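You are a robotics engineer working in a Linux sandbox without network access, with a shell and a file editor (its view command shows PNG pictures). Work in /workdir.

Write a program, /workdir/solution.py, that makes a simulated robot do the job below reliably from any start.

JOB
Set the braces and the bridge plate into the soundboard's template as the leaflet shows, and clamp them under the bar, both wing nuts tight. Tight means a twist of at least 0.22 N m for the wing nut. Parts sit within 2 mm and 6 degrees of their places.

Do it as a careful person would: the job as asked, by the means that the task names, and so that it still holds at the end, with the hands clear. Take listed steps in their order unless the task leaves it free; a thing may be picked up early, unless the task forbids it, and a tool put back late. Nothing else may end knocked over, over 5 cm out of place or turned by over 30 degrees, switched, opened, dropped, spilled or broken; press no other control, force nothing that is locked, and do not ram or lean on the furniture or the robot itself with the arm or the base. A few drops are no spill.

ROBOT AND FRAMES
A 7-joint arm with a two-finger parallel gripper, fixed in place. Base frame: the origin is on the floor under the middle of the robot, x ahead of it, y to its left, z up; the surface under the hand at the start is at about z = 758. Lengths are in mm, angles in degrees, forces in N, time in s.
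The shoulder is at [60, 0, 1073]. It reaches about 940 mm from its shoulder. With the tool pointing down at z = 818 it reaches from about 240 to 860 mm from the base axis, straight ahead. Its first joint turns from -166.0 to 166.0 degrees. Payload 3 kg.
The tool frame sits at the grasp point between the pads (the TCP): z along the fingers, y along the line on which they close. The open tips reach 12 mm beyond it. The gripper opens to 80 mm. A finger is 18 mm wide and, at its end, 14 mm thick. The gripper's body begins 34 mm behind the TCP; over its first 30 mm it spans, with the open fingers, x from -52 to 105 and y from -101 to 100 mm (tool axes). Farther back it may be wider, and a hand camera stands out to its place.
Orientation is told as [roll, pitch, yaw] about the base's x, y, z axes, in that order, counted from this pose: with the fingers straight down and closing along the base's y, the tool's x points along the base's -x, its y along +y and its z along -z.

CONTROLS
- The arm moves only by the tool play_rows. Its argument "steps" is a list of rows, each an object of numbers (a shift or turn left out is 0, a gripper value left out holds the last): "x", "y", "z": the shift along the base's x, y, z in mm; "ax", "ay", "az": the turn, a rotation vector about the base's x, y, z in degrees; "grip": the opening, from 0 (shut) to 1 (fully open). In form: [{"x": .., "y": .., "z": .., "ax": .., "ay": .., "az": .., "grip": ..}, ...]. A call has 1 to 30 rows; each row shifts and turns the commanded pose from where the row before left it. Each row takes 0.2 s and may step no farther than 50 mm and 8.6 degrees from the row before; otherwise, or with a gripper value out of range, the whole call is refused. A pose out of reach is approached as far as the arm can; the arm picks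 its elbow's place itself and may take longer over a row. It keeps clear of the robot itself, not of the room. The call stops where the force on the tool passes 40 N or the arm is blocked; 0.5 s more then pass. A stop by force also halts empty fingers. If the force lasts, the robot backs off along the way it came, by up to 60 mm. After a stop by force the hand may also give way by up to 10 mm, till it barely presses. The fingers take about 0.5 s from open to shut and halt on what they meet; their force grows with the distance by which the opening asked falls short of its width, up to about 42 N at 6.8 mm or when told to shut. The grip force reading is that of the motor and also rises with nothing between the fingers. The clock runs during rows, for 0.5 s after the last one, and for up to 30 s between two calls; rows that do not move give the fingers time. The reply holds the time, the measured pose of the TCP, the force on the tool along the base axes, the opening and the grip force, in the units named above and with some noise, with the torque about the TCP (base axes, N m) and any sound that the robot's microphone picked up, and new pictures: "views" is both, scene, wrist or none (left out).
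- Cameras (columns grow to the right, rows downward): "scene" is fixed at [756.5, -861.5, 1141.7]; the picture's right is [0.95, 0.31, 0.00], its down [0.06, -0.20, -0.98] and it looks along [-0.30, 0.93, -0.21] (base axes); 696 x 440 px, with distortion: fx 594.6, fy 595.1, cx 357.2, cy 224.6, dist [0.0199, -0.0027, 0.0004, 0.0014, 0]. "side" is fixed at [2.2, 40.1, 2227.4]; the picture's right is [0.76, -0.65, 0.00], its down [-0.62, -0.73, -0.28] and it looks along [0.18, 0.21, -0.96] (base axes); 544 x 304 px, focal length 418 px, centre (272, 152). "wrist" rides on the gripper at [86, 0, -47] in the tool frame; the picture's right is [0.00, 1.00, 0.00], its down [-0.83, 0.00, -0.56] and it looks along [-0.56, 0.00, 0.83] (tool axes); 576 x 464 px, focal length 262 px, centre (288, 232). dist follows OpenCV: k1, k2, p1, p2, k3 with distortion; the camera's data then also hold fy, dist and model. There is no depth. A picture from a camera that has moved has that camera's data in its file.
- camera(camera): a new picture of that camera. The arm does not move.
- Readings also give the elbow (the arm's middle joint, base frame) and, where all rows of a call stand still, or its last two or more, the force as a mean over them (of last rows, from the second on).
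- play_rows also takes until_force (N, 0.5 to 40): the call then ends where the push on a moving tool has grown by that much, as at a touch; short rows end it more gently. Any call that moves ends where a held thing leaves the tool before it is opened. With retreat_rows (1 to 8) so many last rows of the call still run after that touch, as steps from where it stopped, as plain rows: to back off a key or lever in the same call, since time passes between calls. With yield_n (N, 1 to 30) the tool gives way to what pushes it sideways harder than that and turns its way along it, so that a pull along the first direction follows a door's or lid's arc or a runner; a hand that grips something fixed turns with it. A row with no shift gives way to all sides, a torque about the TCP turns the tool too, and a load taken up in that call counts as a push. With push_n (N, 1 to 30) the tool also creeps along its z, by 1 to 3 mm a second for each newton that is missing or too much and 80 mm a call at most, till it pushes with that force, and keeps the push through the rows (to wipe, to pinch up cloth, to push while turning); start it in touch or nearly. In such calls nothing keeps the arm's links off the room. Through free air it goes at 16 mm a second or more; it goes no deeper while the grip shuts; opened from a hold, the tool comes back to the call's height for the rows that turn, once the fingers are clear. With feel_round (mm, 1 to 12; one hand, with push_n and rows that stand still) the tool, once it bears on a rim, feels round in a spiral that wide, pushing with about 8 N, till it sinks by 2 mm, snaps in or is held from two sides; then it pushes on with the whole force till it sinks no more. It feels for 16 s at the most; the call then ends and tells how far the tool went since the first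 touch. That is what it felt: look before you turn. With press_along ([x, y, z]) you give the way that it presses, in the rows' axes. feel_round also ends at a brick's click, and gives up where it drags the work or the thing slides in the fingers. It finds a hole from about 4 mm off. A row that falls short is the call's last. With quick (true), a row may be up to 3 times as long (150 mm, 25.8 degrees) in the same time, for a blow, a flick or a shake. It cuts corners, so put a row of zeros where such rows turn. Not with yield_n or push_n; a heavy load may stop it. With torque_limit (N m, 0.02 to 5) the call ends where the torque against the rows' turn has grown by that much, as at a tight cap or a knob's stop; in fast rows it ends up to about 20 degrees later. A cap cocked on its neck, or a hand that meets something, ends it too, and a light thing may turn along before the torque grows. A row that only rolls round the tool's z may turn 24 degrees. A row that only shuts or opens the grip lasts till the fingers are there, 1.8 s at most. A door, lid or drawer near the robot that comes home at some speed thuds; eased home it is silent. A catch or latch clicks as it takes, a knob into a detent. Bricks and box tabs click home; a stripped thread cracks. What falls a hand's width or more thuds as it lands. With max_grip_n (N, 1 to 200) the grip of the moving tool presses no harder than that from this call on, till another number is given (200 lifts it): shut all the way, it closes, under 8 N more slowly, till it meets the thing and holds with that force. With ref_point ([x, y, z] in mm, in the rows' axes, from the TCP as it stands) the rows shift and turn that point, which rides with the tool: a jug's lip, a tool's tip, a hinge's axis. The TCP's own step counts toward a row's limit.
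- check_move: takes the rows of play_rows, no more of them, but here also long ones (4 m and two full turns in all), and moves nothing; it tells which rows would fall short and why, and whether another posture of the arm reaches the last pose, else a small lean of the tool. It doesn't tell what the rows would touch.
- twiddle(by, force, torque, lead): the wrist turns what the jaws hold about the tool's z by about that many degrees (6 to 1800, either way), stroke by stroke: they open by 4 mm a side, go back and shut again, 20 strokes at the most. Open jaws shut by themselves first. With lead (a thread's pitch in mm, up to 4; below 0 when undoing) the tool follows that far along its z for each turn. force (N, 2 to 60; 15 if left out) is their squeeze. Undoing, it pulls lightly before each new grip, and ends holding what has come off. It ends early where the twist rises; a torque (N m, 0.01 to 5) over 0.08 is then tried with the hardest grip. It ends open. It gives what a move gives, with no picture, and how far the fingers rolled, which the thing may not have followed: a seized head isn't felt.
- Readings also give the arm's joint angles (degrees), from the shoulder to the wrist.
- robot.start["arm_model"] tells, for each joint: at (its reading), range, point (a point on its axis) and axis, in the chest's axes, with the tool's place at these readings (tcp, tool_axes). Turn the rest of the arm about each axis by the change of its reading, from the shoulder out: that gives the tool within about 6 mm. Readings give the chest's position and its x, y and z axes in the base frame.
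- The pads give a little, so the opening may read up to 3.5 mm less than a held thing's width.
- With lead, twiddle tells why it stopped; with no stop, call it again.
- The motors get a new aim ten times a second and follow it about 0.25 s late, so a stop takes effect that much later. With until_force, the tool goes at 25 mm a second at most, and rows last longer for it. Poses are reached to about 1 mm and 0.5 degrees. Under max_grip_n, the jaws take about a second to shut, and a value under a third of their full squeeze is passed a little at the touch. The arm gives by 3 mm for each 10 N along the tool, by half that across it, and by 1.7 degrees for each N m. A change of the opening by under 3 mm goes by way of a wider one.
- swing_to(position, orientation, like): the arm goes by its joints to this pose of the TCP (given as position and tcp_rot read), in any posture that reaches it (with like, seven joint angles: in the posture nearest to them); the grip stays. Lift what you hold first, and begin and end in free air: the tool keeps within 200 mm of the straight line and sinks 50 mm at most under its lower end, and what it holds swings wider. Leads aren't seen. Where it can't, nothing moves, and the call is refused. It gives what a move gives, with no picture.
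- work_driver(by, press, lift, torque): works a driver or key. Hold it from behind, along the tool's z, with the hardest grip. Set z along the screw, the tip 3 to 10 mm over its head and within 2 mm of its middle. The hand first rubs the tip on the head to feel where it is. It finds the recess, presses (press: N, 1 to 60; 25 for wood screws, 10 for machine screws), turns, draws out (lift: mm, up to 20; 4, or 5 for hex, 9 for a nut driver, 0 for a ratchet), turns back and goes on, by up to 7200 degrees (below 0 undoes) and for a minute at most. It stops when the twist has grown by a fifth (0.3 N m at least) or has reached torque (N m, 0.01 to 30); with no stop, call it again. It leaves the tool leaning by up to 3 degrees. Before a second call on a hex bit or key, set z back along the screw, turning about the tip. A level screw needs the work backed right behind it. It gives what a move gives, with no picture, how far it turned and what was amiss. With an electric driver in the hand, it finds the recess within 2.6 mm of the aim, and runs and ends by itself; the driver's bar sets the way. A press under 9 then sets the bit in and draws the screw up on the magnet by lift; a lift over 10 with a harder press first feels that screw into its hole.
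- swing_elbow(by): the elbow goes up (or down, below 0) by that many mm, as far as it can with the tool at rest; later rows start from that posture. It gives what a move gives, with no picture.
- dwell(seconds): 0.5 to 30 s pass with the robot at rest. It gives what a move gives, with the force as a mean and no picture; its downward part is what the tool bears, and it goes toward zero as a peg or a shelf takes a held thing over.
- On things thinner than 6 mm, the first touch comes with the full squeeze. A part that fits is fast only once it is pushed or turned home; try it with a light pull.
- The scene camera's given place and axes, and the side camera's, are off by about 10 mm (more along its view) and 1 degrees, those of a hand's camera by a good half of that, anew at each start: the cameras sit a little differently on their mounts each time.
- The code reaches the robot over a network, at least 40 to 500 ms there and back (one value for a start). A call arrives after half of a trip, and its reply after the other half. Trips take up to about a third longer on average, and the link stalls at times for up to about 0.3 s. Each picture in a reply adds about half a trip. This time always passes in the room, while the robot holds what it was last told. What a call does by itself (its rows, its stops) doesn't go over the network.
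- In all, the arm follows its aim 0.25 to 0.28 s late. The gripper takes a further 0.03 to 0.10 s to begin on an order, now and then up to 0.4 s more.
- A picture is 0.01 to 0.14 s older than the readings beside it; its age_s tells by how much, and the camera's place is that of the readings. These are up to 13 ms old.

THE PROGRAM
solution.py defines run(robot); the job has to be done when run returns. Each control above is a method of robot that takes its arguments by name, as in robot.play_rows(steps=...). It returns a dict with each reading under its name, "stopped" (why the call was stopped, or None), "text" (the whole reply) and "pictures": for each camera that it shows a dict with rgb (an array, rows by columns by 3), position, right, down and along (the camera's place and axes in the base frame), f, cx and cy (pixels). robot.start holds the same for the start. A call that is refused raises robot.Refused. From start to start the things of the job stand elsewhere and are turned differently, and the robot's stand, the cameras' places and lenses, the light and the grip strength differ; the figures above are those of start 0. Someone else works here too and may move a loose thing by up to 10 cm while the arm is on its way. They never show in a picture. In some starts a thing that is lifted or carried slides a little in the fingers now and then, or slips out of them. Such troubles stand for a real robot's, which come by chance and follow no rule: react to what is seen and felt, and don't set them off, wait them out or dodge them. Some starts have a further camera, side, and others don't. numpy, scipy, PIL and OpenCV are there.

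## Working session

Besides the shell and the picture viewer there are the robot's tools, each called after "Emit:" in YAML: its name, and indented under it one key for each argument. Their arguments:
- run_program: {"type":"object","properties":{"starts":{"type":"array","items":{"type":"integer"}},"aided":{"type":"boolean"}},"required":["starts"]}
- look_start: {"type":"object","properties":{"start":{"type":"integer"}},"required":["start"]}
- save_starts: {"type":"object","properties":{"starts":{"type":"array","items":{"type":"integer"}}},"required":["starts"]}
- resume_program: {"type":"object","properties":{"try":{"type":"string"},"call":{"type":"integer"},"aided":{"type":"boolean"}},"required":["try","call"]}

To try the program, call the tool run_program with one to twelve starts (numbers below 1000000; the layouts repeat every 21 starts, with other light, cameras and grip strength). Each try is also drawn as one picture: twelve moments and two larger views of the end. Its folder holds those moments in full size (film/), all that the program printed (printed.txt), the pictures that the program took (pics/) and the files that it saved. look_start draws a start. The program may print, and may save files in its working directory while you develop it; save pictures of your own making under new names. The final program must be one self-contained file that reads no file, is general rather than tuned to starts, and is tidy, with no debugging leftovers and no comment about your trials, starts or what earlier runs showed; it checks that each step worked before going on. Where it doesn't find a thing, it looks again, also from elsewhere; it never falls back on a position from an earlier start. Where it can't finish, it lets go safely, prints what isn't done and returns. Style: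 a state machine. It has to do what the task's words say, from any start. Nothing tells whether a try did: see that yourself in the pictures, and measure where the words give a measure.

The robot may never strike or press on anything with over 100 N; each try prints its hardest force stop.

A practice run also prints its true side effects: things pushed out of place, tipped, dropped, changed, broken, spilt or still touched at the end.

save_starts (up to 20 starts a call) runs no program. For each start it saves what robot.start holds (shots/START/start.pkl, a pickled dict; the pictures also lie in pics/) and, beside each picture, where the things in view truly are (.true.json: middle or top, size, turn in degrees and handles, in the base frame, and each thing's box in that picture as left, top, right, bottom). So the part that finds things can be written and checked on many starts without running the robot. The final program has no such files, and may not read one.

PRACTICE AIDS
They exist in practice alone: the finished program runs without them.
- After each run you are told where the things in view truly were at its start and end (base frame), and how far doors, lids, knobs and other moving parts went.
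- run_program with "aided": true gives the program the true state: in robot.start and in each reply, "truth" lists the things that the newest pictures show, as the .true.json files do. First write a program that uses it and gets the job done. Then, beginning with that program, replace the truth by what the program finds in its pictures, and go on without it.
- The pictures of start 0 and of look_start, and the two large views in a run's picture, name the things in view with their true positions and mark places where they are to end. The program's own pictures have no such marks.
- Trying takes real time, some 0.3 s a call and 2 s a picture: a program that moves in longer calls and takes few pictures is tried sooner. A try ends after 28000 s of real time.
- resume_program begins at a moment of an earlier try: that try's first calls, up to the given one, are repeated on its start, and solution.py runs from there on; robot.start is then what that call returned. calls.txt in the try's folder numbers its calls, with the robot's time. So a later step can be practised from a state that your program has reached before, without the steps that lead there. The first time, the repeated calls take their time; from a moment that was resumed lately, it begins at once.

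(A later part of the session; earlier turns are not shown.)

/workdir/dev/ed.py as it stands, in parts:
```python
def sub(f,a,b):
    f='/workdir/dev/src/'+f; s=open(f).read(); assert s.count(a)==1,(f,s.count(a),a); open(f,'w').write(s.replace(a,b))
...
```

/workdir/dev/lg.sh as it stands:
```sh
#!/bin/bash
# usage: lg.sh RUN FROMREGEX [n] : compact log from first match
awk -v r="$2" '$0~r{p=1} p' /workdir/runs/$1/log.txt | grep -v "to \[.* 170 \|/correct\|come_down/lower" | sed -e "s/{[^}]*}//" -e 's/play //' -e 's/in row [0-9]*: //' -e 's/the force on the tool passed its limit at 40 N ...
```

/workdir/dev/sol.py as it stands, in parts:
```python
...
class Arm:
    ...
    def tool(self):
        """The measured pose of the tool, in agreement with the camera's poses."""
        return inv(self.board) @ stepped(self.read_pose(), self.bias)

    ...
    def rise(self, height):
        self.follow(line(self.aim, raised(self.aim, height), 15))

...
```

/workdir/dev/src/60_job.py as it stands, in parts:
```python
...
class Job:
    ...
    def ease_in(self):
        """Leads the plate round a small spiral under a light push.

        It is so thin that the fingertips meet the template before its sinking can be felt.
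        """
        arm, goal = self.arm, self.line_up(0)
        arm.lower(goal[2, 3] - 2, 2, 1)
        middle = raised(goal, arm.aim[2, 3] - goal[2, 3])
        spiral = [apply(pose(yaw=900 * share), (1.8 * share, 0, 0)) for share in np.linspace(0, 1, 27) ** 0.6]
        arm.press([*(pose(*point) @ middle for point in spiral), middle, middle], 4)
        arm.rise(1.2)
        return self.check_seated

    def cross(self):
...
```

View /workdir/runs/057_start257/film.png

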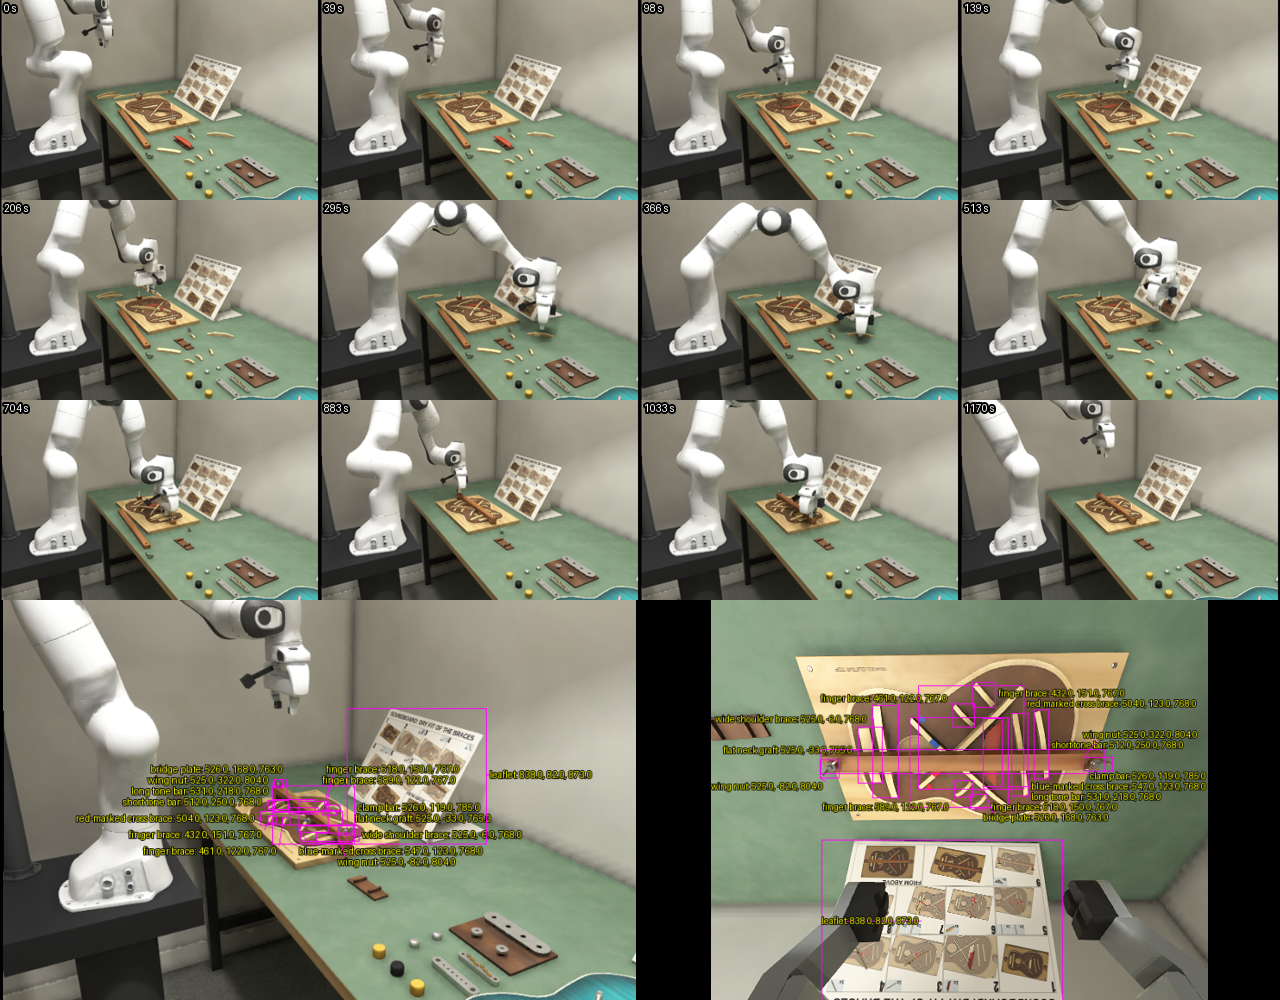

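```bash
cd /workdir && cat dev/src/50_arm.py && for r in 057_start257 057_start263 057_start258 057_start260; do echo == $r; grep -n "ease_in" runs/$r/log.txt | head -1; awk '/ease_in/{p=1} p' runs/$r/log.txt | head -16 | sed -e 's/np.float64//g' -e 's/  */ /g' | cut -c1-260; done
```

```text
# ---------------------------------------------------------------------------- the arm

FELL_SHORT = 'out of reach, approached as far as the arm can'


class Arm:
    """Moves the tool to poses in the board frame and takes pictures."""

    def __init__(self, robot):
        self.robot = robot
        self.reading = robot.start
        # The stated mount may lie ahead of the nominal one, along the camera's view.
        nominal = self.read_pose() @ NOMINAL_MOUNT
        ahead = (robot.start['pictures']['wrist']['position'][2] - nominal[2, 3]) / nominal[2, 2]
        self.stated_mount = NOMINAL_MOUNT @ pose(z=ahead)
        self.board, self.mount = np.eye(4), self.stated_mount
        self.bias = np.zeros(6)
        self.first_view = self.view_of(robot.start)
        self.aim = self.tool
        model = robot.start['arm_model']
        self.shoulder_in_base = np.add(robot.start['chest position'], model['point'][0])

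    def read_pose(self):
        return hand_pose(*self.reading['position'], *self.reading['tcp_rot'][::-1])

    @property
    def tool(self):
        """The measured pose of the tool, in agreement with the camera's poses."""
        return inv(self.board) @ stepped(self.read_pose(), self.bias)

    @property
    def shoulder(self):
        return apply(inv(self.board), self.shoulder_in_base)

    @property
    def gap(self):
        return self.reading['finger_gap']

    def adopt(self, board, mount):
        self.aim = inv(board) @ self.board @ self.aim
        self.board, self.mount = board, mount

    def view_of(self, reply):
        view = View(reply['pictures']['wrist'], self.gap, self.stated_mount, self.board, self.mount)
        self.bias = step_between(self.read_pose(), view.tool_in_base)
        return view

    def look(self):
        """Lets the arm come to rest and takes a picture."""
        self.play([self.aim], views='wrist')
        return self.view_of(self.reading)

    def rows(self, path, gaps=None):
        rows = []
        for i, (start, end) in enumerate(zip([self.aim, *path], path)):
            step = step_between(self.board @ start, self.board @ end)
            rows.append(dict(zip(('x', 'y', 'z', 'ax', 'ay', 'az'), map(float, step))))
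            if gaps is not None and i < len(gaps) and gaps[i] is not None:
                rows[-1]['grip'] = float(np.clip(gaps[i] / FULL_GAP, 0, 1))
        return rows

    def play(self, path, gaps=None, **options):
        """Goes through poses, one in each row. Returns why it stopped early, or None."""
        rows = self.rows(path, gaps)
        for first in range(0, len(rows), 30):
            self.reading = self.robot.play_rows(steps=rows[first:first + 30], **options)
            stopped = self.reading['stopped'] or self.reading.get(FELL_SHORT)
            if stopped:
                self.aim = self.tool
                if 'left the tool' in stopped:
                    raise Trouble('the part has left the hand')
                return stopped
        self.aim = self.tool if 'push_n' in options else path[-1]
        return None

    def follow(self, path, gaps=None, **options):
        stopped = self.play(path, gaps, **options)
        if stopped:
            raise Trouble(f'the arm was stopped ({stopped})')

    def raise_elbow(self):
        """Left alone, the elbow drifts to one side until the first joint runs out of travel."""
        if abs(self.reading['joint angles'][2]) > 20:
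            self.reading = self.robot.swing_elbow(by=300)
            self.aim = self.tool

    def unwind(self, place):
        """Takes an arm that is wound up back to its plain posture, at a place high in the air."""
        if abs(self.reading['joint angles'][2]) > 70:
            high = raised(self.aim, max(place[2, 3] - self.aim[2, 3], 0))
            self.play(line(self.aim, high) + arc(high, place, self.shoulder))
            position, orientation = self.reading['position'], self.reading['tcp_rot']
            like = [bearing(position - self.shoulder_in_base), 10, 0, 110, 0, 60, -45]
            with suppress(self.robot.Refused):
                self.reading = self.robot.swing_to(position=position, orientation=orientation, like=like)
            self.aim = self.tool

    def set_gap(self, gap):
        """Sets the opening. Fingertips that catch on something are lifted off it."""
        if self.play([self.aim], [gap]):
            self.follow([raised(self.aim, 1.5)] * 3, [None, None, gap])

    def grip(self, force):
        self.follow([self.aim], [0], max_grip_n=force)

    def rise(self, height):
        self.follow(line(self.aim, raised(self.aim, height), 15))

    def correct(self, goal, tolerance):
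        """Makes up for the error with which the free arm has come to rest at a goal."""
        for bound in tolerance * np.array([1, 2, 3]):
            error = step_between(self.tool, goal)
            if norm(error[:3]) < bound and norm(error[3:]) < bound / 2:
                return
            self.aim = self.tool
            if self.play([*line(self.aim, goal, 3), goal], until_force=5):
                return

    def lower(self, z, force, pace=1.5):
        """Goes straight down to a height. Tells whether it touched something on the way."""
        goal = raised(self.aim, z - self.tool[2, 3])
        return self.play(line(self.aim, goal, pace), until_force=force) is not None

    def press(self, path, force, **options):
        """Goes through poses while pushing straight down. Returns why it stopped early, or None."""
        return self.play(path, push_n=force, press_along=[0, 0, -1], **options)

    def twist(self):
        """The torque against a clockwise turn, as a mean of some readings."""
        torques = []
        for _ in range(3):
            self.follow([self.aim])
            torques.append(self.reading['torque'][2])
        return np.mean(torques)


== 057_start257
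28:ease_in bridge plate t 113.0 pic 18
ease_in bridge plate t 113.0 pic 18
 play ease_in/line_up/correct {'until_force': 5} [-0.13 -0.19 7.19 0.05 0.3 -0.02] F [-0.6 -0.2 0.4] T [0.02, 0.05, -0.02] gap 23.0
 play ease_in/lower {'until_force': 2} in row 5: TOUCH [ 0.77 -0.99 2.79 0.05 0.3 -0.02] F [1.1 0.4 0.3] T [0.0, 0.03, 0.02] gap 23.0
 play ease_in/press {'push_n': 4, 'press_along': [0, 0, -1]} [-0.34 0.8 2.79 0.25 -0.2 0.08] F [ 1.5 -0.2 3. ] T [0.1, 0.03, 0.04] gap 23.0
check_seated bridge plate t 123.8 pic 18
 fit check_seated/shows_seated/fit_in_seat bridge plate [-0.57 -0.05 -0.21 0.15 -0.25 0.29] 0.93 pics [18, 19]
choose bridge plate t 131.9 pic 20
choose red-marked cross brace t 131.9 pic 20
inspect red-marked cross brace t 131.9 pic 20
 fit inspect/shows_seated/fit_in_seat bridge plate [-0.54 -0.14 -0.27 -0.17 0.03 0.09] 0.95 pics [20, 21, 22, 23]
choose red-marked cross brace t 145.2 pic 24
 part [-276.22 176.59 0. ] 83 grasp (array([-20. , 0. , 17.7]), 0, array([0., 0.]), 20, (1.2)) slide False cpu 0
take red-marked cross brace t 145.2 pic 24
 fit take/hover red-marked c [0.4 0.5 0. 0. 0. 0.07] 0.86 pics [24]
 play take/come_down/come_near/correct {'until_force': 5} [ 0.51 -1.18 0.36 0.18 0.07 0.05] F [-0.1 0.5 0. ] T [-0.02, 0.02, 0.0] gap 20.5
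 play take/come_down/lower {'until_force': 5} [-0.19 -2.38 0.42 0.18 0.07 0.05] F [ 0.1 0.4 -0.2] T [0.01, 0.0, -0.01] gap 20.5
== 057_start263
13:ease_in bridge plate t 100.1 pic 14
ease_in bridge plate t 100.1 pic 14
 play ease_in/line_up/correct {'until_force': 5} [ 0.02 -0.18 7.1 0.36 -0.06 0.23] F [ 0.2 0.2 -0.4] T [0.0, 0.02, 0.0] gap 22.7
 play ease_in/lower {'until_force': 2} in row 6: TOUCH [-0.48 0.32 3.7 0.26 -0.06 0.23] F [-0.6 -1.5 0.5] T [0.0, 0.04, 0.01] gap 22.7
 play ease_in/press {'push_n': 4, 'press_along': [0, 0, -1]} [ 0.12 0.32 2.1 -0.05 0.03 -0.07] F [-0.9 0. 5.2] T [-0.04, -0.01, -0.02] gap 22.7
check_seated bridge plate t 112.8 pic 14
 play check_seated/let_go/set_gap {} in row 1: the force on the tool passed its limit at 40 N (the readings are from af [ 0.8 -1. -1. -0.1 0. -0.1] F [-1.13 -0.73 7.26] T [0.04, -0.01, 0.02] gap 31.5
 fit check_seated/shows_seated/fit_in_seat bridge plate [-0.04 0.02 -0. 0.39 -0.05 -0.09] 0.91 pics [14, 15]
choose bridge plate t 125.1 pic 16
choose red-marked cross brace t 125.1 pic 16
 part [-393.37 28.88 0. ] -88 grasp (array([15. , 0. , 17.7]), 0, array([0., 0.]), 20, (1.4)) slide False cpu 0
take red-marked cross brace t 125.1 pic 16
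 fit take/hover red-marked c [-0.54 -0.15 0. 0. 0. 0.01] 0.63 pics [16]
 play take/come_down/come_near/correct {'until_force': 5} [ 0.89 0.15 -1.22 -0.28 -0.04 0.09] F [-1. -0.4 -0.3] T [-0.01, 0.01, -0.01] gap 19.7
 play take/come_down/come_near/correct {'until_force': 5} [-0.41 -0.24 0.08 -0.27 -0.14 0.09] F [0.4 0.1 0. ] T [0.0, -0.02, 0.01] gap 19.7
 play take/come_down/lower {'until_force': 5} [-0.91 1.06 1.66 0.22 -0.03 -0.31] F [ 0.1 -0.3 2. ] T [-0.02, -0.04, 0.02] gap 19.7
 play take/come_down/correct {'until_force': 5} [-0.01 -0.54 -0.02 0.03 -0.13 0.29] F [-0.5 0.6 0.6] T [-0.05, 0.02, -0.02] gap 19.7
== 057_start258
15:ease_in bridge plate t 92.5 pic 14
ease_in bridge plate t 92.5 pic 14
 play ease_in/line_up/correct {'until_force': 5} [-0.16 -0.03 6.8 -0.12 0.18 -0.41] F [ 0. -0.42 -0.1 ] T [0.01, 0.01, -0.04] gap 22.9
 play ease_in/lower {'until_force': 2} in row 5: TOUCH [-0.23 1.31 3.6 -0.12 0.18 -0.41] F [-0.42 0.28 -0.4 ] T [0.01, 0.0, -0.02] gap 22.9
 play ease_in/press {'push_n': 4, 'press_along': [0, 0, -1]} [-0.3 0.25 2.2 0.08 -0.13 0.09] F [ 0.64 -1.2 5. ] T [0.08, -0.09, -0.09] gap 22.9
check_seated bridge plate t 103.5 pic 14
 fit check_seated/shows_seated/fit_in_seat bridge plate [ 0.34 -0.37 0.06 -0.15 -0.16 0.11] 0.94 pics [14, 15]
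choose bridge plate t 112.3 pic 16
choose red-marked cross brace t 112.3 pic 16
 part [-294.28 6.99 0. ] 92 grasp (array([-45. , 0. , 17.7]), 0, array([0., 0.]), 20, (2.7)) slide False cpu 0
take red-marked cross brace t 112.3 pic 16
 fit take/hover red-marked c [0.11 0.34 0. 0. 0. 0.03] 0.76 pics [16]
 play take/come_down/come_near/correct {'until_force': 5} [ 0.72 0.06 0.66 -0.01 0.1 0.24] F [-0.43 0.56 -0.1 ] T [-0.02, 0.02, 0.01] gap 19.3
 play take/come_down/lower {'until_force': 5} [ 1.01 -0.08 0.12 -0. -0. 0.24] F [ 0.5 -0.49 -0.3 ] T [0.0, 0.01, 0.0] gap 19.3
 play take/come_down/correct {'until_force': 5} [-0.48 -0.72 -0.54 -0. -0. 0.24] F [ 0.35 0.5 -0.6 ] T [0.0, -0.01, 0.04] gap 19.3
 play take/grip {'max_grip_n': 200} [-0.41 -0.79 -0.64 -0. -0. -0.26] F [-0.12 -0.39 0.03] T [0.05, -0.03, 0.02] gap 7.1
carry red-marked cross brace t 124.2 pic 17
== 057_start260
28:ease_in bridge plate t 115.3 pic 18
ease_in bridge plate t 115.3 pic 18
 play ease_in/line_up/correct {'until_force': 5} [-0.1 -0.27 7.68 -0.04 0.15 -0.08] F [-0. -0.14 -0.5 ] T [0.01, 0.01, -0.01] gap 22.6
 play ease_in/lower {'until_force': 2} in row 6: TOUCH [ 0.04 1.71 3.28 -0.04 0.15 -0.08] F [-0.21 -0.07 0.2 ] T [0.03, 0.02, 0.01] gap 22.6
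 play ease_in/press {'push_n': 4, 'press_along': [0, 0, -1]} [-0.17 0.22 2.38 0.06 0.05 0.03] F [-0.78 0.64 2.5 ] T [-0.06, -0.01, 0.05] gap 22.6
check_seated bridge plate t 127.0 pic 18
 fit check_seated/shows_seated/fit_in_seat bridge plate [ 0.8 0.56 -0.32 -1.08 0.38 -0.19] 0.82 pics [18, 19]
choose bridge plate t 136.0 pic 20
choose red-marked cross brace t 136.0 pic 20
inspect red-marked cross brace t 136.0 pic 20
 fit inspect/shows_seated/fit_in_seat bridge plate [ 1.74 0.2 0.01 -0.58 0.8 -0.82] 0.86 pics [20, 21, 22, 23]
choose red-marked cross brace t 150.8 pic 24
reopen red-marked cross brace t 150.8 pic 24
search bridge plate t 150.8 pic 24
 trace bridge plate from [-48. 0. 20.5] to [-48. 0. 20.5] -90 -> [-47.7 -0.82 20.08] [ -0.9 0.28 -90.37] 0.92 pics [24, 25, 26]
 fit search/fit_in_seat bridge plate [ 0.81 0.3 -0.43 -0.88 0.29 -0.36] 0.92 pics [24, 25, 26]
choose bridge plate t 161.0 pic 27
```

```bash
cd /workdir && cat dev/tail_log.py | head -120; cat dev/tail_x16.py; grep -n "RELEASE_SLACK =" -r dev/src; head -5 runs/057_start263/calls.txt | cut -c1-200; sed -n 30,50p runs/057_start263/calls.txt | cut -c1-200
```

```text
import pickle,time,sys,inspect
np.set_printoptions(precision=2,suppress=True,linewidth=250)
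Arm.force=property(lambda self:self.board[:3, :3].T @ self.reading.get('mean force', self.reading['contact_force']))
_LOG=open('log.txt','w'); _FITS=[]; _SHOTS=[]; _J={}
def _log(*a): print(*a,file=_LOG,flush=True)
def _who():
    return '/'.join(f.function for f in inspect.stack(0)[2:7][::-1] if f.function not in('run','_play','_fit','follow','<module>','_state','<listcomp>'))
_fit0=fit
def _fit(thing,views,slack,*a,**k):
    out=_fit0(thing,views,slack,*a,**k); who=_who()
    if 'find_' not in who and 'trace' not in who:
        _log('   fit',who,thing.kind.name[:12],step_between(np.eye(4),inv(thing.pose)@out[0].pose),round(out[1],2),'pics',[v.index for v in views])
        _FITS.append((who,thing.kind.name+'~'*postures(thing.kind.toppled_from or thing.kind).index(thing.kind),thing.pose.copy(),out[0].pose.copy(),out[1],[v.index for v in views]))
    return out
fit=_fit
_trace0=trace
def trace(kind,trail,views,terrain):
    th,s=_trace0(kind,trail,views,terrain); j=_J['job']
    _log('   trace',kind.name[:12],'from',trail[0][:3,3],'to',trail[-1][:3,3],round(bearing(trail[-1][:3,0])),'->',th.pose[:3,3],Rotation.from_matrix(th.pose[:3,:3]).as_euler('xyz',degrees=True),(('','ON WINGS','SIDE+','SIDE-') if kind is NUT else ('','LYING','ON BACK'))[postures(kind).index(th.kind)],round(s,2),'pics',[v.index for v in views])
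    _FITS.append(('trace',kind.name+'~'*postures(kind).index(th.kind),trail[-1],th.pose.copy(),s,[v.index for v in views],trail,[(x.kind.name,x.pose.copy()) for x in j.bench.loose+j.bench.seated]))
    return th,s
_view0=Arm.view_of
def _view(self,reply):
    v=_view0(self,reply); v.index=len(_SHOTS)
    shot=dict(reply['pictures']['wrist']); shot['rgb']=cv2.imencode('.png',np.ascontiguousarray(shot['rgb']))[1]
    _SHOTS.append((shot,self.gap,_J.get('state'))); return v
Arm.view_of=_view
_play0=Arm.play
def _play(self,path,gaps=None,**o):
    try: st=_play0(self,path,gaps,**o)
    except Exception as e:
        _log('   EXC',_who(),e,'at',self.tool[:3,3],'gap',self.gap,'t',self.reading['clock'],self.reading['stopped']); raise
    if st or (set(o)-{'views'}):
        j=_J['job']; ref=j.grasp.seat@j.hold if j.hold is not None and j.grasp and _J['state'] in('seat','start_nut','press_home','cross','ease_in') else path[-1]
        _log('   play',_who(),{k:v for k,v in o.items()},(st or '').split(';')[0].replace('the force on the tool changed by as much as was asked','TOUCH')[8:90],step_between(ref,self.tool),'F',self.force,'T',self.reading['torque'],'gap',self.gap)
    if 'sound' in self.reading['text']: _log('   SOUND',[l for l in self.reading['text'].split('\n') if 'sound' in l])
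    return st
Arm.play=_play
def _wrap_state(name):
    f=getattr(Job,name)
    def _state(self):
        _J['state']=name; _J['job']=self; t=time.process_time()
        _log(name,self.steps[0][0].name if self.steps else '','t',self.arm.reading['clock'],'pic',len(_SHOTS))
        try: nxt=f(self)
        except Exception as e: _log('  TROUBLE',e); raise
        finally:
            pickle.dump(dict(shots=_SHOTS,fits=_FITS,board=self.arm.board,mount=self.arm.mount,stated=self.arm.stated_mount,shoulder=self.arm.shoulder),open('log.pkl','wb'))
        if name=='survey':
            _log('   loose',[(x.kind.name[:6],*np.round(x.pose[:3,3]).astype(int).tolist(),round(bearing(x.pose[:3,0]))) for x in self.bench.loose],'cpu',round(time.process_time()-t))
            _FITS.append(('bench',[(x.kind.name,x.pose.copy()) for x in self.bench.loose],[(x.kind.name,x.pose.copy()) for x in self.bench.seated],[k.name for k,_ in self.steps],len(_SHOTS)))
        if name=='choose' and nxt in(self.take,self.slide_clear):
            g=self.grasp; _log('   part',self.part.pose[:3,3],round(bearing(self.part.pose[:3,0])),'grasp',g and (g.hold[:3,3],round(heading_and_lean(g.hold)[0]),heading_and_lean(g.hold)[1][:2],g.gap,round(g.cost,1)),'slide',nxt==self.slide_clear and (self.slide[0].play,self.slide[0].skew,heading_and_lean(self.slide[0].hold)[1][:2],self.slide[1][:2,3]),'cpu',round(time.process_time()-t))
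        return nxt
    _state.__name__=name; setattr(Job,name,_state)
for _n in ('find_board calibrate survey choose slide_clear take carry seat check_seated start_nut run_nut_down recover finish inspect put_aside search press_home cross reopen ease_in').split():
    if hasattr(Job,_n): _wrap_state(_n)
_JLOG=open('joints.txt','w')
_play1=Arm.play
def _play(self,path,gaps=None,**o):
    try: return _play1(self,path,gaps,**o)
    finally: print(self.reading['clock'],_J.get('state'),self.reading['joint angles'],self.reading['elbow'],self.reading['position'],self.reading['tcp_rot'][2],*[v for k,v in self.reading.items() if 'out of reach' in k],file=_JLOG,flush=True)
Arm.play=_play

_rng=np.random.default_rng(); _N=[0]
_cs16=Job.check_seated
def check_seated(self):
    arm=self.arm; goal=self.grasp.seat@self.hold
    _N[0]+=1; z=round(arm.tool[2,3]-goal[2,3],1)
    if _N[0]>=10:
        _log('RESULT',z,'last'); _cs16(self); return self.finish
    self.setbacks=self.rounds=0
    mid=arm.aim; out=[]
    for d in ((2.5,0),(-2.5,0)):
        arm.press(line(arm.aim,pose(*d)@mid,0.8)+[pose(*d)@mid]*2,3); out.append(round(arm.force[0],1))
    arm.press(line(arm.aim,mid,0.8),3)
    _log('RESULT',z,'then',round(arm.tool[2,3]-goal[2,3],1),out,'bias',_J.get('e'))
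    arm.rise(20)
    e=np.r_[_rng.normal(size=2)*0.4]; self.hold=pose(*(e-_J.get('e',0)))@self.hold; _J['e']=e
    return self.ease_in
Job.check_seated=check_seated
dev/src/40_plan.py:7:RELEASE_SLACK = 2.5
1 3.0 s play_rows
2 4.9 s play_rows
3 8.2 s play_rows
4 9.3 s play_rows
5 12.9 s play_rows
30 87.3 s play_rows
31 88.7 s play_rows
32 90.1 s play_rows
33 91.2 s play_rows
34 98.3 s play_rows
35 100.1 s play_rows
36 101.5 s play_rows
37 102.8 s play_rows
38 104.8 s play_rows
39 111.6 s play_rows
40 112.8 s play_rows
41 114.0 s play_rows
42 116.1 s play_rows
43 117.6 s play_rows
44 120.0 s play_rows
45 121.1 s play_rows
46 124.0 s play_rows
47 125.1 s play_rows
48 132.7 s play_rows
49 134.3 s swing_elbow
50 135.4 s play_rows
```

```bash
cd /workdir && for r in runs/055_* runs/057_*; do echo == $r $(grep -c "check_seated/let_go/set_gap" $r/log.txt) $(grep "ease_in/press" $r/log.txt | head -1 | grep -o "F \[[^]]*\]"); awk '$2=="ease_in"{a=b;b=c;c=$0;s=1} $2!="ease_in"&&s==1{print b; print c; print $0; exit}' $r/joints.txt | sed -e 's/\[[^]]*\] \[[^]]*\] //' | tr '\n' '|'; echo; done
```

```text
== runs/055_start250 0 F [1.56 0.28 4.1 ]
74.9 ease_in [429.1, 454.4, 777.4] 44.6|81.3 ease_in [429.6, 455.8, 776.5] 45.1|83.0 check_seated [429.6, 455.6, 776.5] 45.1|
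== runs/055_start251 1 F [-1.84 0.28 3.6 ]
97.3 ease_in [356.7, 596.8, 778.7] 45.0|104.1 ease_in [358.7, 596.3, 776.9] 45.0|105.3 check_seated [357.4, 596.7, 776.8] 44.9|
== runs/055_start252 1 F [0.92 1.77 3.3 ]
84.5 ease_in [251.7, 491.2, 779.2] 45.0|90.9 ease_in [251.9, 489.9, 776.9] 44.8|91.8 check_seated [252.2, 489.7, 776.9] 44.8|
== runs/055_start253 1 F [1.2 1.2 2.5]
84.4 ease_in [394.0, 420.3, 778.7] 44.8|90.9 ease_in [393.9, 420.1, 776.7] 44.8|91.9 check_seated [392.4, 420.8, 777.2] 44.8|
== runs/055_start254 0 F [-0.5 0.7 2.4]
97.5 ease_in [626.9, 218.2, 777.3] 0.4|104.3 ease_in [625.4, 218.3, 776.9] -0.1|105.7 check_seated [625.5, 218.3, 776.8] -0.1|
== runs/055_start255 0 F [1.41 1.56 4.8 ]
79.8 ease_in [394.6, 489.6, 778.6] 44.8|86.3 ease_in [394.1, 491.0, 776.8] 44.9|87.8 check_seated [394.0, 490.8, 776.9] 44.9|
== runs/055_start256 0 F [-0.35 1.06 3.1 ]
87.2 ease_in [357.5, 524.4, 776.9] 44.7|93.8 ease_in [358.3, 525.8, 776.9] 45.1|95.4 check_seated [358.2, 525.7, 776.9] 45.1|
== runs/057_start257 1 F [ 1.5 -0.2 3. ]
123.0 ease_in [526.1, 168.9, 776.9] 0.0|123.8 ease_in [526.0, 168.9, 777.0] -0.1|124.8 check_seated [526.0, 168.9, 777.1] -0.1|
== runs/057_start258 0 F [ 0.64 -1.2 5. ]
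102.7 ease_in [493.5, -325.8, 776.7] -45.0|103.5 ease_in [493.4, -325.7, 776.8] -45.0|104.9 check_seated [493.4, -325.6, 776.8] -45.0|
== runs/057_start259 0 F [ 1.34 -1.63 4.8 ]
94.8 ease_in [471.4, 497.6, 776.8] 45.1|95.6 ease_in [471.3, 497.4, 776.8] 45.1|96.7 check_seated [471.6, 497.7, 776.7] 45.1|
== runs/057_start260 0 F [-0.78 0.64 2.5 ]
126.1 ease_in [322.8, 489.8, 777.1] 45.0|127.0 ease_in [322.6, 489.1, 777.1] 44.9|128.1 check_seated [322.6, 489.1, 777.0] 44.8|
== runs/057_start261 0 F [2.97 0.43 2.4 ]
95.6 ease_in [393.5, 349.0, 776.9] 45.0|96.5 ease_in [393.4, 348.9, 776.9] 45.0|98.3 check_seated [393.4, 348.8, 776.9] 45.0|
== runs/057_start262 0 F [-0.07 0.64 1.8 ]
117.3 ease_in [393.6, 419.1, 776.7] 45.0|118.5 ease_in [393.0, 418.2, 777.0] 45.0|119.9 check_seated [393.9, 418.2, 776.6] 45.0|
== runs/057_start263 1 F [-0.9 0. 5.2]
111.6 ease_in [625.2, 118.5, 776.9] 0.0|112.8 ease_in [624.8, 118.3, 776.9] -0.1|114.0 check_seated [624.2, 117.7, 777.1] -0.1|
== runs/057_start264 0 F [-0.5 -1.06 6. ]
103.9 ease_in [358.3, 455.0, 776.5] 45.1|104.8 ease_in [358.2, 454.8, 776.5] 45.2|105.9 check_seated [358.2, 454.8, 776.5] 45.2|
```

```bash
cd /workdir && cp -r dev/src dev/src_ctx12 && python3 - <<'E'
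import sys; sys.path.insert(0,'dev')
from ed import *
sub('60_job.py','''        It is so thin that the fingertips meet the template before its sinking can be felt.
''','''        It is so thin that the fingertips meet the template before its sinking can be felt.
        They are lifted just clear of it, so as not to catch on a slot when they open.
''')
sub('60_job.py','''        arm.rise(1.2)
        return self.check_seated
''','''        clear = arm.tool[2, 3] + 0.35
        for lift in (1.6, 0.6, 0.6):
            if arm.tool[2, 3] < clear:
                arm.rise(lift)
        return self.check_seated
''')
E
python3 dev/build.py log; dev/lg.sh 057_start257 "^seat short" 40 200
```

```text
seat short tone bar t 313.9 pic 34
 seat/push_in/lower TOUCH [-0.25 0.21 3. 0.14 0.01 -0. ] F [ 0.9 0.5 -0.2] gap 7.1
 seat/push_in/press SANK [ 0.75 -0.39 3.1 0.46 0.64 0.1 ] F [ 0.89 -1.5 7.49] gap 7.1
 seat/push_in/lower TOUCH [-0.25 0.41 4. -0.33 0.17 -0. ] F [ 0.2 -0.5 0.1] gap 7.1
 seat/push_in/press SANK [ 0.15 -0.69 2.8 -0.32 1.12 0.1 ] F [ 0.03 -0.41 7.18] gap 7.1
 seat/push_in/lower TOUCH [ 1.05 -0.39 6.4 0.05 0.3 -0.1 ] F [-2. 1. 0.4] gap 7.1
 seat/push_in/press SANK [-0.65 -1.09 2.8 0.11 0.11 -0. ] F [-1.68 0.81 7.3 ] gap 7.1
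 seat/push_in/lower TOUCH [-0.65 -1.09 2.7 0.11 0.11 -0. ] F [0.7 1.2 0.2] gap 7.1
 seat/push_in/press SANK [0.45 0.41 2.7 0.08 0.52 0.1 ] F [1.26 0.53 7.93] gap 7.1
 TROUBLE the short tone bar does not go into its place
recover short tone bar t 353.0 pic 34
 recover/clear_hand/lower TOUCH [ 0.08 0.02 5. -0.02 -0.06 0.25] F [ 0.5 -0.4 0.1] gap 7.1
search short tone bar t 368.6 pic 34
 trace short tone b from [383.77 143.51 2.5 ] to [383.77 143.51 2.5 ] 50 -> [383.66 143.63 -0.26] [ 0.27 0.12 49.88] 0.94 pics [34, 35, 36]
choose short tone bar t 377.7 pic 37
inspect short tone bar t 377.7 pic 37
 fit inspect/shows_seated/fit_in_seat bridge plate [-0.49 -0.34 -0.29 -0.68 0.56 -0.18] 0.96 pics [37, 38, 39, 40]
 fit inspect/shows_seated/fit_in_seat red-marked c [ 0.18 -0.46 -0.03 0.32 0.02 0.09] 0.9 pics [37, 38, 39, 40]
 fit inspect/shows_seated/fit_in_seat blue-marked [ 0.68 0.69 -0.48 0.61 -0.04 0.05] 0.94 pics [37, 38, 39, 40]
 fit inspect/shows_seated/fit_in_seat long tone ba [ 0.56 0.75 -0.36 0.16 0.07 -0.01] 0.94 pics [37, 38, 39, 40]
choose short tone bar t 397.0 pic 41
 part [383.66 143.63 -0.26] 50 grasp (array([ 0. , 0. , 17.7]), 0, array([0., 0.]), 20, (0.0)) slide False cpu 0
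take short tone bar t 397.0 pic 41
 fit take/hover short tone b [ 0.05 0. -0. 0. 0. -0.04] 0.89 pics [41]
 take/grip [-0.58 0.55 0.25 -0.15 -0.14 0.25] F [ 0.07 -0.26 -0.17] gap 7.2
carry short tone bar t 411.2 pic 42
seat short tone bar t 420.6 pic 42
 seat/push_in/lower TOUCH [ 0.32 -1.52 3.64 -0.08 -0. -0.11] F [0.1 0. 0.1] gap 7.2
 seat/push_in/press SANK [ 0.32 0.48 -0.76 0.84 0.4 0.09] F [0.81 0.47 7.43] gap 7.2
check_seated short tone bar t 430.2 pic 42
 fit check_seated/shows_seated/fit_in_seat short tone b [ 0.41 -0.58 -0.4 0.38 -0.01 0.04] 0.89 pics [42, 43]
choose short tone bar t 438.5 pic 44
choose finger brace t 438.5 pic 44
 part [335.91 25.05 0. ] -5 grasp (array([ 0. , 0. , 17.7]), 180, array([0., 0.]), 19, (0.5)) slide False cpu 0
take finger brace t 438.5 pic 44
 fit take/hover finger brace [ 0.23 0.38 0. 0. 0. -0.05] 0.84 pics [44]
 take/grip [ 0.28 -0.73 0.35 -0.27 0.23 -0.38] F [-0.13 -0.01 -0.25] gap 5.8
carry finger brace t 451.7 pic 45
seat finger brace t 458.6 pic 45
 seat/push_in/lower TOUCH [-0.3 0.07 2.9 -0.09 0.29 0.08] F [0.5 0.9 1.1] gap 5.8
```

Emit:
run_program:
  starts: [265,266,267,268,269,270,271,272]

```text
start 265: the program ran to its end; ended at 973 s after 529 calls; force stops 0; side effects: none; picture: runs/058_start265/film.png
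truly, at the start (base frame, mm): red-marked cross brace middle [236.0, 618.0, 748.0], turned 43.0 degrees; blue-marked cross brace middle [195.0, 649.0, 748.0], turned 45.0 degrees; wide shoulder brace middle [138.0, 672.0, 748.0], turned 47.0 degrees; long tone bar middle [85.0, 780.0, 748.0], turned -169.0 degrees; short tone bar middle [562.0, 44.0, 748.0], turned 126.0 degrees; finger brace middle [621.0, 271.0, 746.0], turned -75.0 degrees; finger brace middle [787.0, 417.0, 746.0], turned -116.0 degrees; finger brace middle [793.0, 162.0, 746.0], turned 109.0 degrees; finger brace middle [633.0, 170.0, 746.0], turned -51.0 degrees; flat neck graft middle [631.0, 81.0, 744.0], turned 170.0 degrees; bridge plate middle [691.0, 290.0, 756.0], turned 51.0 degrees; clamp bar middle [287.0, 345.0, 749.0], turned -45.0 degrees; wing nut middle [739.0, 96.0, 750.0], turned -55.0 degrees; wing nut middle [479.0, 142.0, 750.0], turned 65.0 degrees
truly, at the end (base frame, mm): red-marked cross brace middle [411.0, 443.0, 768.0], turned 0.0 degrees; blue-marked cross brace middle [441.0, 474.0, 768.0], turned -90.0 degrees; wide shoulder brace middle [517.0, 367.0, 768.0], turned -135.0 degrees; long tone bar middle [363.0, 530.0, 768.0], turned 60.0 degrees; short tone bar middle [326.0, 537.0, 768.0], turned -117.0 degrees; finger brace middle [471.0, 503.0, 767.0], turned 0.0 degrees; finger brace middle [380.0, 412.0, 767.0], turned -90.0 degrees; finger brace middle [341.0, 413.0, 767.0], turned 90.0 degrees; finger brace middle [472.0, 543.0, 767.0], turned 0.0 degrees; flat neck graft middle [536.0, 347.0, 765.0], turned -135.0 degrees; bridge plate middle [394.0, 490.0, 763.0], turned -45.0 degrees; clamp bar middle [427.0, 456.0, 785.0], turned -45.0 degrees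; wing nut middle [571.0, 313.0, 804.0], turned -65.0 degrees; wing nut middle [285.0, 599.0, 804.0], turned 125.0 degrees; leaflet middle [620.0, 674.0, 873.0], turned -48.0 degrees
carry: the part has left the hand

start 266: the program ran to its end; ended at 1143 s after 590 calls; force stops 0; side effects: none; picture: runs/058_start266/film.png
truly, at the start (base frame, mm): red-marked cross brace middle [219.0, 713.0, 748.0], turned 48.0 degrees; blue-marked cross brace middle [195.0, 733.0, 748.0], turned 46.0 degrees; wide shoulder brace middle [46.0, 768.0, 748.0], turned 14.0 degrees; long tone bar middle [270.0, 714.0, 748.0], turned 42.0 degrees; short tone bar middle [472.0, 200.0, 748.0], turned -53.0 degrees; finger brace middle [557.0, 283.0, 746.0], turned -150.0 degrees; finger brace middle [678.0, 108.0, 746.0], turned 130.0 degrees; finger brace middle [804.0, 255.0, 746.0], turned 112.0 degrees; finger brace middle [597.0, 284.0, 746.0], turned 43.0 degrees; flat neck graft middle [766.0, 386.0, 744.0], turned 112.0 degrees; bridge plate middle [693.0, 298.0, 756.0], turned 17.0 degrees; clamp bar middle [250.0, 429.0, 749.0], turned -47.0 degrees; wing nut middle [645.0, 387.0, 750.0], turned 14.0 degrees; wing nut middle [763.0, 170.0, 750.0], turned 91.0 degrees
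truly, at the end (base frame, mm): red-marked cross brace middle [411.0, 514.0, 768.0], turned 0.0 degrees; blue-marked cross brace middle [441.0, 544.0, 768.0], turned -90.0 degrees; wide shoulder brace middle [517.0, 437.0, 768.0], turned -135.0 degrees; long tone bar middle [362.0, 600.0, 768.0], turned 60.0 degrees; short tone bar middle [327.0, 609.0, 768.0], turned -117.0 degrees; finger brace middle [472.0, 614.0, 767.0], turned 180.0 degrees; finger brace middle [471.0, 574.0, 767.0], turned -180.0 degrees; finger brace middle [381.0, 484.0, 767.0], turned 90.0 degrees; finger brace middle [341.0, 483.0, 767.0], turned 90.0 degrees; flat neck graft middle [536.0, 418.0, 765.0], turned 45.0 degrees; bridge plate middle [394.0, 561.0, 763.0], turned -45.0 degrees; clamp bar middle [428.0, 527.0, 785.0], turned -45.0 degrees; wing nut middle [571.0, 384.0, 804.0], turned -44.0 degrees; wing nut middle [285.0, 670.0, 804.0], turned 163.0 degrees
carry: the part has left the hand
carry: the part has left the hand
carry: the part has left the hand

start 267: the program ran to its end; ended at 1161 s after 546 calls; force stops 1, the hardest at 40 N; side effects: none; picture: runs/058_start267/film.png
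truly, at the start (base frame, mm): red-marked cross brace middle [176.0, 727.0, 748.0], turned -117.0 degrees; blue-marked cross brace middle [-88.0, 776.0, 748.0], turned -129.0 degrees; wide shoulder brace middle [-23.0, 624.0, 748.0], turned 147.0 degrees; long tone bar middle [81.0, 833.0, 748.0], turned -156.0 degrees; short tone bar middle [504.0, 221.0, 748.0], turned 152.0 degrees; finger brace middle [525.0, 87.0, 746.0], turned 103.0 degrees; finger brace middle [603.0, 405.0, 746.0], turned 140.0 degrees; finger brace middle [352.0, 169.0, 746.0], turned 61.0 degrees; finger brace middle [551.0, 134.0, 746.0], turned -65.0 degrees; flat neck graft middle [440.0, 128.0, 744.0], turned -47.0 degrees; bridge plate middle [601.0, 291.0, 756.0], turned 61.0 degrees; clamp bar middle [219.0, 221.0, 749.0], turned 134.0 degrees; wing nut middle [646.0, 184.0, 750.0], turned -142.0 degrees; wing nut middle [638.0, 66.0, 750.0], turned 103.0 degrees
truly, at the end (base frame, mm): red-marked cross brace middle [269.0, 444.0, 768.0], turned 0.0 degrees; blue-marked cross brace middle [299.0, 473.0, 768.0], turned -90.0 degrees; wide shoulder brace middle [376.0, 367.0, 768.0], turned 45.0 degrees; long tone bar middle [222.0, 530.0, 768.0], turned 60.0 degrees; short tone bar middle [184.0, 538.0, 768.0], turned -117.0 degrees; finger brace middle [330.0, 543.0, 767.0], turned -180.0 degrees; finger brace middle [239.0, 412.0, 767.0], turned 90.0 degrees; finger brace middle [199.0, 413.0, 767.0], turned 90.0 degrees; finger brace middle [331.0, 503.0, 767.0], turned 0.0 degrees; flat neck graft middle [395.0, 347.0, 765.0], turned -135.0 degrees; bridge plate middle [253.0, 491.0, 763.0], turned -45.0 degrees; clamp bar middle [287.0, 457.0, 785.0], turned 135.0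 degrees; wing nut middle [144.0, 599.0, 804.0], turned -7.0 degrees; wing nut middle [429.0, 313.0, 804.0], turned 149.0 degrees; leaflet middle [498.0, 654.0, 873.0], turned -43.0 degrees

start 268: the program ran to its end; ended at 1124 s after 540 calls; force stops 0; side effects: none; picture: runs/058_start268/film.png
truly, at the start (base frame, mm): red-marked cross brace middle [302.0, 627.0, 748.0], turned 59.0 degrees; blue-marked cross brace middle [182.0, 598.0, 748.0], turned 40.0 degrees; wide shoulder brace middle [266.0, 744.0, 748.0], turned -136.0 degrees; long tone bar middle [133.0, 767.0, 748.0], turned -167.0 degrees; short tone bar middle [690.0, 128.0, 748.0], turned -57.0 degrees; finger brace middle [712.0, -27.0, 746.0], turned -124.0 degrees; finger brace middle [679.0, 269.0, 746.0], turned 87.0 degrees; finger brace middle [601.0, 212.0, 746.0], turned -99.0 degrees; finger brace middle [657.0, 62.0, 746.0], turned -33.0 degrees; flat neck graft middle [549.0, 65.0, 744.0], turned 111.0 degrees; bridge plate middle [730.0, 180.0, 756.0], turned 46.0 degrees; clamp bar middle [286.0, 239.0, 749.0], turned -45.0 degrees; wing nut middle [818.0, 80.0, 750.0], turned -106.0 degrees; wing nut middle [817.0, 185.0, 750.0], turned 170.0 degrees; bridge plate rest middle [730.0, 180.0, 747.0], turned -44.0 degrees; tone knob middle [732.0, -131.0, 749.0], turned -45.0 degrees
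truly, at the end (base frame, mm): red-marked cross brace middle [410.0, 372.0, 768.0], turned 0.0 degrees; blue-marked cross brace middle [440.0, 403.0, 768.0], turned -90.0 degrees; wide shoulder brace middle [517.0, 296.0, 768.0], turned -135.0 degrees; long tone bar middle [363.0, 459.0, 768.0], turned 60.0 degrees; short tone bar middle [326.0, 467.0, 768.0], turned -117.0 degrees; finger brace middle [471.0, 432.0, 767.0], turned 0.0 degrees; finger brace middle [341.0, 341.0, 767.0], turned 91.0 degrees; finger brace middle [381.0, 341.0, 767.0], turned -90.0 degrees; finger brace middle [472.0, 472.0, 767.0], turned 0.0 degrees; flat neck graft middle [536.0, 277.0, 765.0], turned 45.0 degrees; bridge plate middle [394.0, 420.0, 763.0], turned -45.0 degrees; clamp bar middle [427.0, 385.0, 785.0], turned -45.0 degrees; wing nut middle [285.0, 528.0, 804.0], turned -25.0 degrees; wing nut middle [571.0, 243.0, 804.0], turned -115.0 degrees; leaflet middle [674.0, 580.0, 873.0], turned -47.0 degrees

start 269: the program ran to its end; ended at 984 s after 524 calls; force stops 0; side effects: none; picture: runs/058_start269/film.png
truly, at the start (base frame, mm): red-marked cross brace middle [152.0, 618.0, 748.0], turned 45.0 degrees; blue-marked cross brace middle [131.0, 688.0, 748.0], turned -133.0 degrees; wide shoulder brace middle [76.0, 693.0, 748.0], turned 46.0 degrees; long tone bar middle [70.0, 797.0, 748.0], turned -124.0 degrees; short tone bar middle [476.0, 212.0, 748.0], turned 42.0 degrees; finger brace middle [561.0, 152.0, 746.0], turned 130.0 degrees; finger brace middle [699.0, 366.0, 746.0], turned 33.0 degrees; finger brace middle [636.0, 373.0, 746.0], turned 152.0 degrees; finger brace middle [659.0, 180.0, 746.0], turned -92.0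 degrees; flat neck graft middle [732.0, 128.0, 744.0], turned 47.0 degrees; bridge plate middle [677.0, 270.0, 756.0], turned 54.0 degrees; clamp bar middle [260.0, 363.0, 749.0], turned -42.0 degrees; wing nut middle [579.0, 214.0, 750.0], turned 2.0 degrees; wing nut middle [490.0, 150.0, 750.0], turned 131.0 degrees
truly, at the end (base frame, mm): red-marked cross brace middle [375.0, 479.0, 768.0], turned 0.0 degrees; blue-marked cross brace middle [405.0, 509.0, 768.0], turned -90.0 degrees; wide shoulder brace middle [482.0, 403.0, 768.0], turned -135.0 degrees; long tone bar middle [328.0, 565.0, 768.0], turned -120.0 degrees; short tone bar middle [290.0, 574.0, 768.0], turned 63.0 degrees; finger brace middle [305.0, 448.0, 767.0], turned 90.0 degrees; finger brace middle [436.0, 539.0, 767.0], turned 0.0 degrees; finger brace middle [437.0, 579.0, 767.0], turned 0.0 degrees; finger brace middle [345.0, 447.0, 767.0], turned -90.0 degrees; flat neck graft middle [500.0, 383.0, 765.0], turned 45.0 degrees; bridge plate middle [359.0, 526.0, 763.0], turned -45.0 degrees; clamp bar middle [392.0, 491.0, 785.0], turned -45.0 degrees; wing nut middle [535.0, 349.0, 804.0], turned 134.0 degrees; wing nut middle [250.0, 634.0, 804.0], turned -68.0 degrees; leaflet middle [559.0, 765.0, 873.0], turned -53.0 degrees
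take: the finger brace is not where it was

start 270: the program ran to its end; ended at 1058 s after 540 calls; force stops 0; side effects: none; picture: runs/058_start270/film.png
truly, at the start (base frame, mm): red-marked cross brace middle [574.0, 378.0, 748.0], turned 4.0 degrees; blue-marked cross brace middle [561.0, 432.0, 748.0], turned 5.0 degrees; wide shoulder brace middle [553.0, 522.0, 748.0], turned -148.0 degrees; long tone bar middle [543.0, 622.0, 748.0], turned -179.0 degrees; short tone bar middle [494.0, -197.0, 748.0], turned 8.0 degrees; finger brace middle [383.0, -162.0, 746.0], turned -90.0 degrees; finger brace middle [405.0, -237.0, 746.0], turned 160.0 degrees; finger brace middle [388.0, -57.0, 746.0], turned 83.0 degrees; finger brace middle [591.0, -233.0, 746.0], turned 85.0 degrees; flat neck graft middle [561.0, -333.0, 744.0], turned 166.0 degrees; bridge plate middle [675.0, -213.0, 756.0], turned 9.0 degrees; clamp bar middle [391.0, 263.0, 749.0], turned 90.0 degrees; wing nut middle [797.0, -113.0, 750.0], turned 60.0 degrees; wing nut middle [376.0, 12.0, 750.0], turned -2.0 degrees; bridge plate rest middle [675.0, -213.0, 747.0], turned -81.0 degrees
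truly, at the end (base frame, mm): red-marked cross brace middle [554.0, 123.0, 768.0], turned -45.0 degrees; blue-marked cross brace middle [596.0, 123.0, 768.0], turned -135.0 degrees; wide shoulder brace middle [575.0, -6.0, 768.0], turned -180.0 degrees; long tone bar middle [581.0, 218.0, 768.0], turned 15.0 degrees; short tone bar middle [561.0, 250.0, 768.0], turned 18.0 degrees; finger brace middle [483.0, 151.0, 767.0], turned 45.0 degrees; finger brace middle [639.0, 122.0, 767.0], turned 135.0 degrees; finger brace middle [510.0, 123.0, 767.0], turned 45.0 degrees; finger brace middle [668.0, 150.0, 767.0], turned 135.0 degrees; flat neck graft middle [575.0, -32.0, 765.0], turned 180.0 degrees; bridge plate middle [575.0, 168.0, 763.0], turned -90.0 degrees; clamp bar middle [575.0, 119.0, 785.0], turned 90.0 degrees; wing nut middle [575.0, -82.0, 804.0], turned 31.0 degrees; wing nut middle [575.0, 322.0, 804.0], turned 121.0 degrees; leaflet middle [875.0, 158.0, 873.0], turned -89.0 degrees

start 271: the program ran to its end; ended at 1133 s after 604 calls; force stops 0; side effects: none; picture: runs/058_start271/film.png
truly, at the start (base frame, mm): red-marked cross brace middle [239.0, 629.0, 748.0], turned -135.0 degrees; blue-marked cross brace middle [274.0, 707.0, 748.0], turned 42.0 degrees; wide shoulder brace middle [147.0, 789.0, 748.0], turned 12.0 degrees; long tone bar middle [68.0, 657.0, 748.0], turned -47.0 degrees; short tone bar middle [600.0, 181.0, 748.0], turned 34.0 degrees; finger brace middle [596.0, 105.0, 746.0], turned -18.0 degrees; finger brace middle [645.0, 83.0, 746.0], turned -97.0 degrees; finger brace middle [855.0, 284.0, 746.0], turned -57.0 degrees; finger brace middle [653.0, -57.0, 746.0], turned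 2.0 degrees; flat neck graft middle [711.0, 8.0, 744.0], turned -68.0 degrees; bridge plate middle [713.0, 229.0, 756.0], turned 51.0 degrees; clamp bar middle [260.0, 345.0, 749.0], turned -51.0 degrees; wing nut middle [818.0, 150.0, 750.0], turned -109.0 degrees; wing nut middle [497.0, 138.0, 750.0], turned 179.0 degrees; bridge plate rest middle [713.0, 229.0, 747.0], turned -39.0 degrees
truly, at the end (base frame, mm): red-marked cross brace middle [445.0, 408.0, 768.0], turned 0.0 degrees; blue-marked cross brace middle [476.0, 438.0, 768.0], turned -90.0 degrees; wide shoulder brace middle [552.0, 332.0, 768.0], turned -135.0 degrees; long tone bar middle [398.0, 494.0, 768.0], turned -120.0 degrees; short tone bar middle [361.0, 503.0, 768.0], turned 63.0 degrees; finger brace middle [506.0, 468.0, 767.0], turned 0.0 degrees; finger brace middle [507.0, 508.0, 767.0], turned 0.0 degrees; finger brace middle [416.0, 377.0, 767.0], turned 90.0 degrees; finger brace middle [376.0, 377.0, 767.0], turned 90.0 degrees; flat neck graft middle [571.0, 312.0, 765.0], turned -135.0 degrees; bridge plate middle [430.0, 455.0, 763.0], turned -45.0 degrees; clamp bar middle [464.0, 420.0, 785.0], turned -45.0 degrees; wing nut middle [606.0, 278.0, 804.0], turned -57.0 degrees; wing nut middle [320.0, 564.0, 804.0], turned -27.0 degrees
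take: the finger brace is not where it was

start 272: the program ran to its end; ended at 1330 s after 577 calls; force stops 0; side effects: none; picture: runs/058_start272/film.png
truly, at the start (base frame, mm): red-marked cross brace middle [-8.0, 817.0, 748.0], turned 52.0 degrees; blue-marked cross brace middle [188.0, 750.0, 748.0], turned 46.0 degrees; wide shoulder brace middle [43.0, 737.0, 748.0], turned -118.0 degrees; long tone bar middle [166.0, 690.0, 748.0], turned -133.0 degrees; short tone bar middle [692.0, 428.0, 748.0], turned 152.0 degrees; finger brace middle [569.0, 281.0, 746.0], turned -165.0 degrees; finger brace middle [752.0, 324.0, 746.0], turned -152.0 degrees; finger brace middle [616.0, 279.0, 746.0], turned -144.0 degrees; finger brace middle [746.0, 245.0, 746.0], turned -5.0 degrees; flat neck graft middle [637.0, 195.0, 744.0], turned -31.0 degrees; bridge plate middle [641.0, 349.0, 756.0], turned 51.0 degrees; clamp bar middle [274.0, 398.0, 749.0], turned 141.0 degrees; wing nut middle [501.0, 319.0, 750.0], turned 23.0 degrees; wing nut middle [514.0, 205.0, 750.0], turned -129.0 degrees; leaflet middle [643.0, 687.0, 873.0], turned -47.0 degrees
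truly, at the end (base frame, mm): red-marked cross brace middle [375.0, 549.0, 768.0], turned 0.0 degrees; blue-marked cross brace middle [405.0, 579.0, 768.0], turned -90.0 degrees; wide shoulder brace middle [482.0, 473.0, 768.0], turned 45.0 degrees; long tone bar middle [328.0, 636.0, 768.0], turned 60.0 degrees; short tone bar middle [291.0, 644.0, 768.0], turned -117.0 degrees; finger brace middle [436.0, 609.0, 767.0], turned -180.0 degrees; finger brace middle [345.0, 518.0, 767.0], turned -90.0 degrees; finger brace middle [305.0, 519.0, 767.0], turned -90.0 degrees; finger brace middle [436.0, 650.0, 767.0], turned 0.0 degrees; flat neck graft middle [501.0, 453.0, 765.0], turned 45.0 degrees; bridge plate middle [359.0, 597.0, 763.0], turned -45.0 degrees; clamp bar middle [393.0, 562.0, 785.0], turned 135.0 degrees; wing nut middle [535.0, 419.0, 804.0], turned 137.0 degrees; wing nut middle [250.0, 705.0, 804.0], turned -50.0 degrees; leaflet middle [643.0, 687.0, 873.0], turned -47.0 degrees
```

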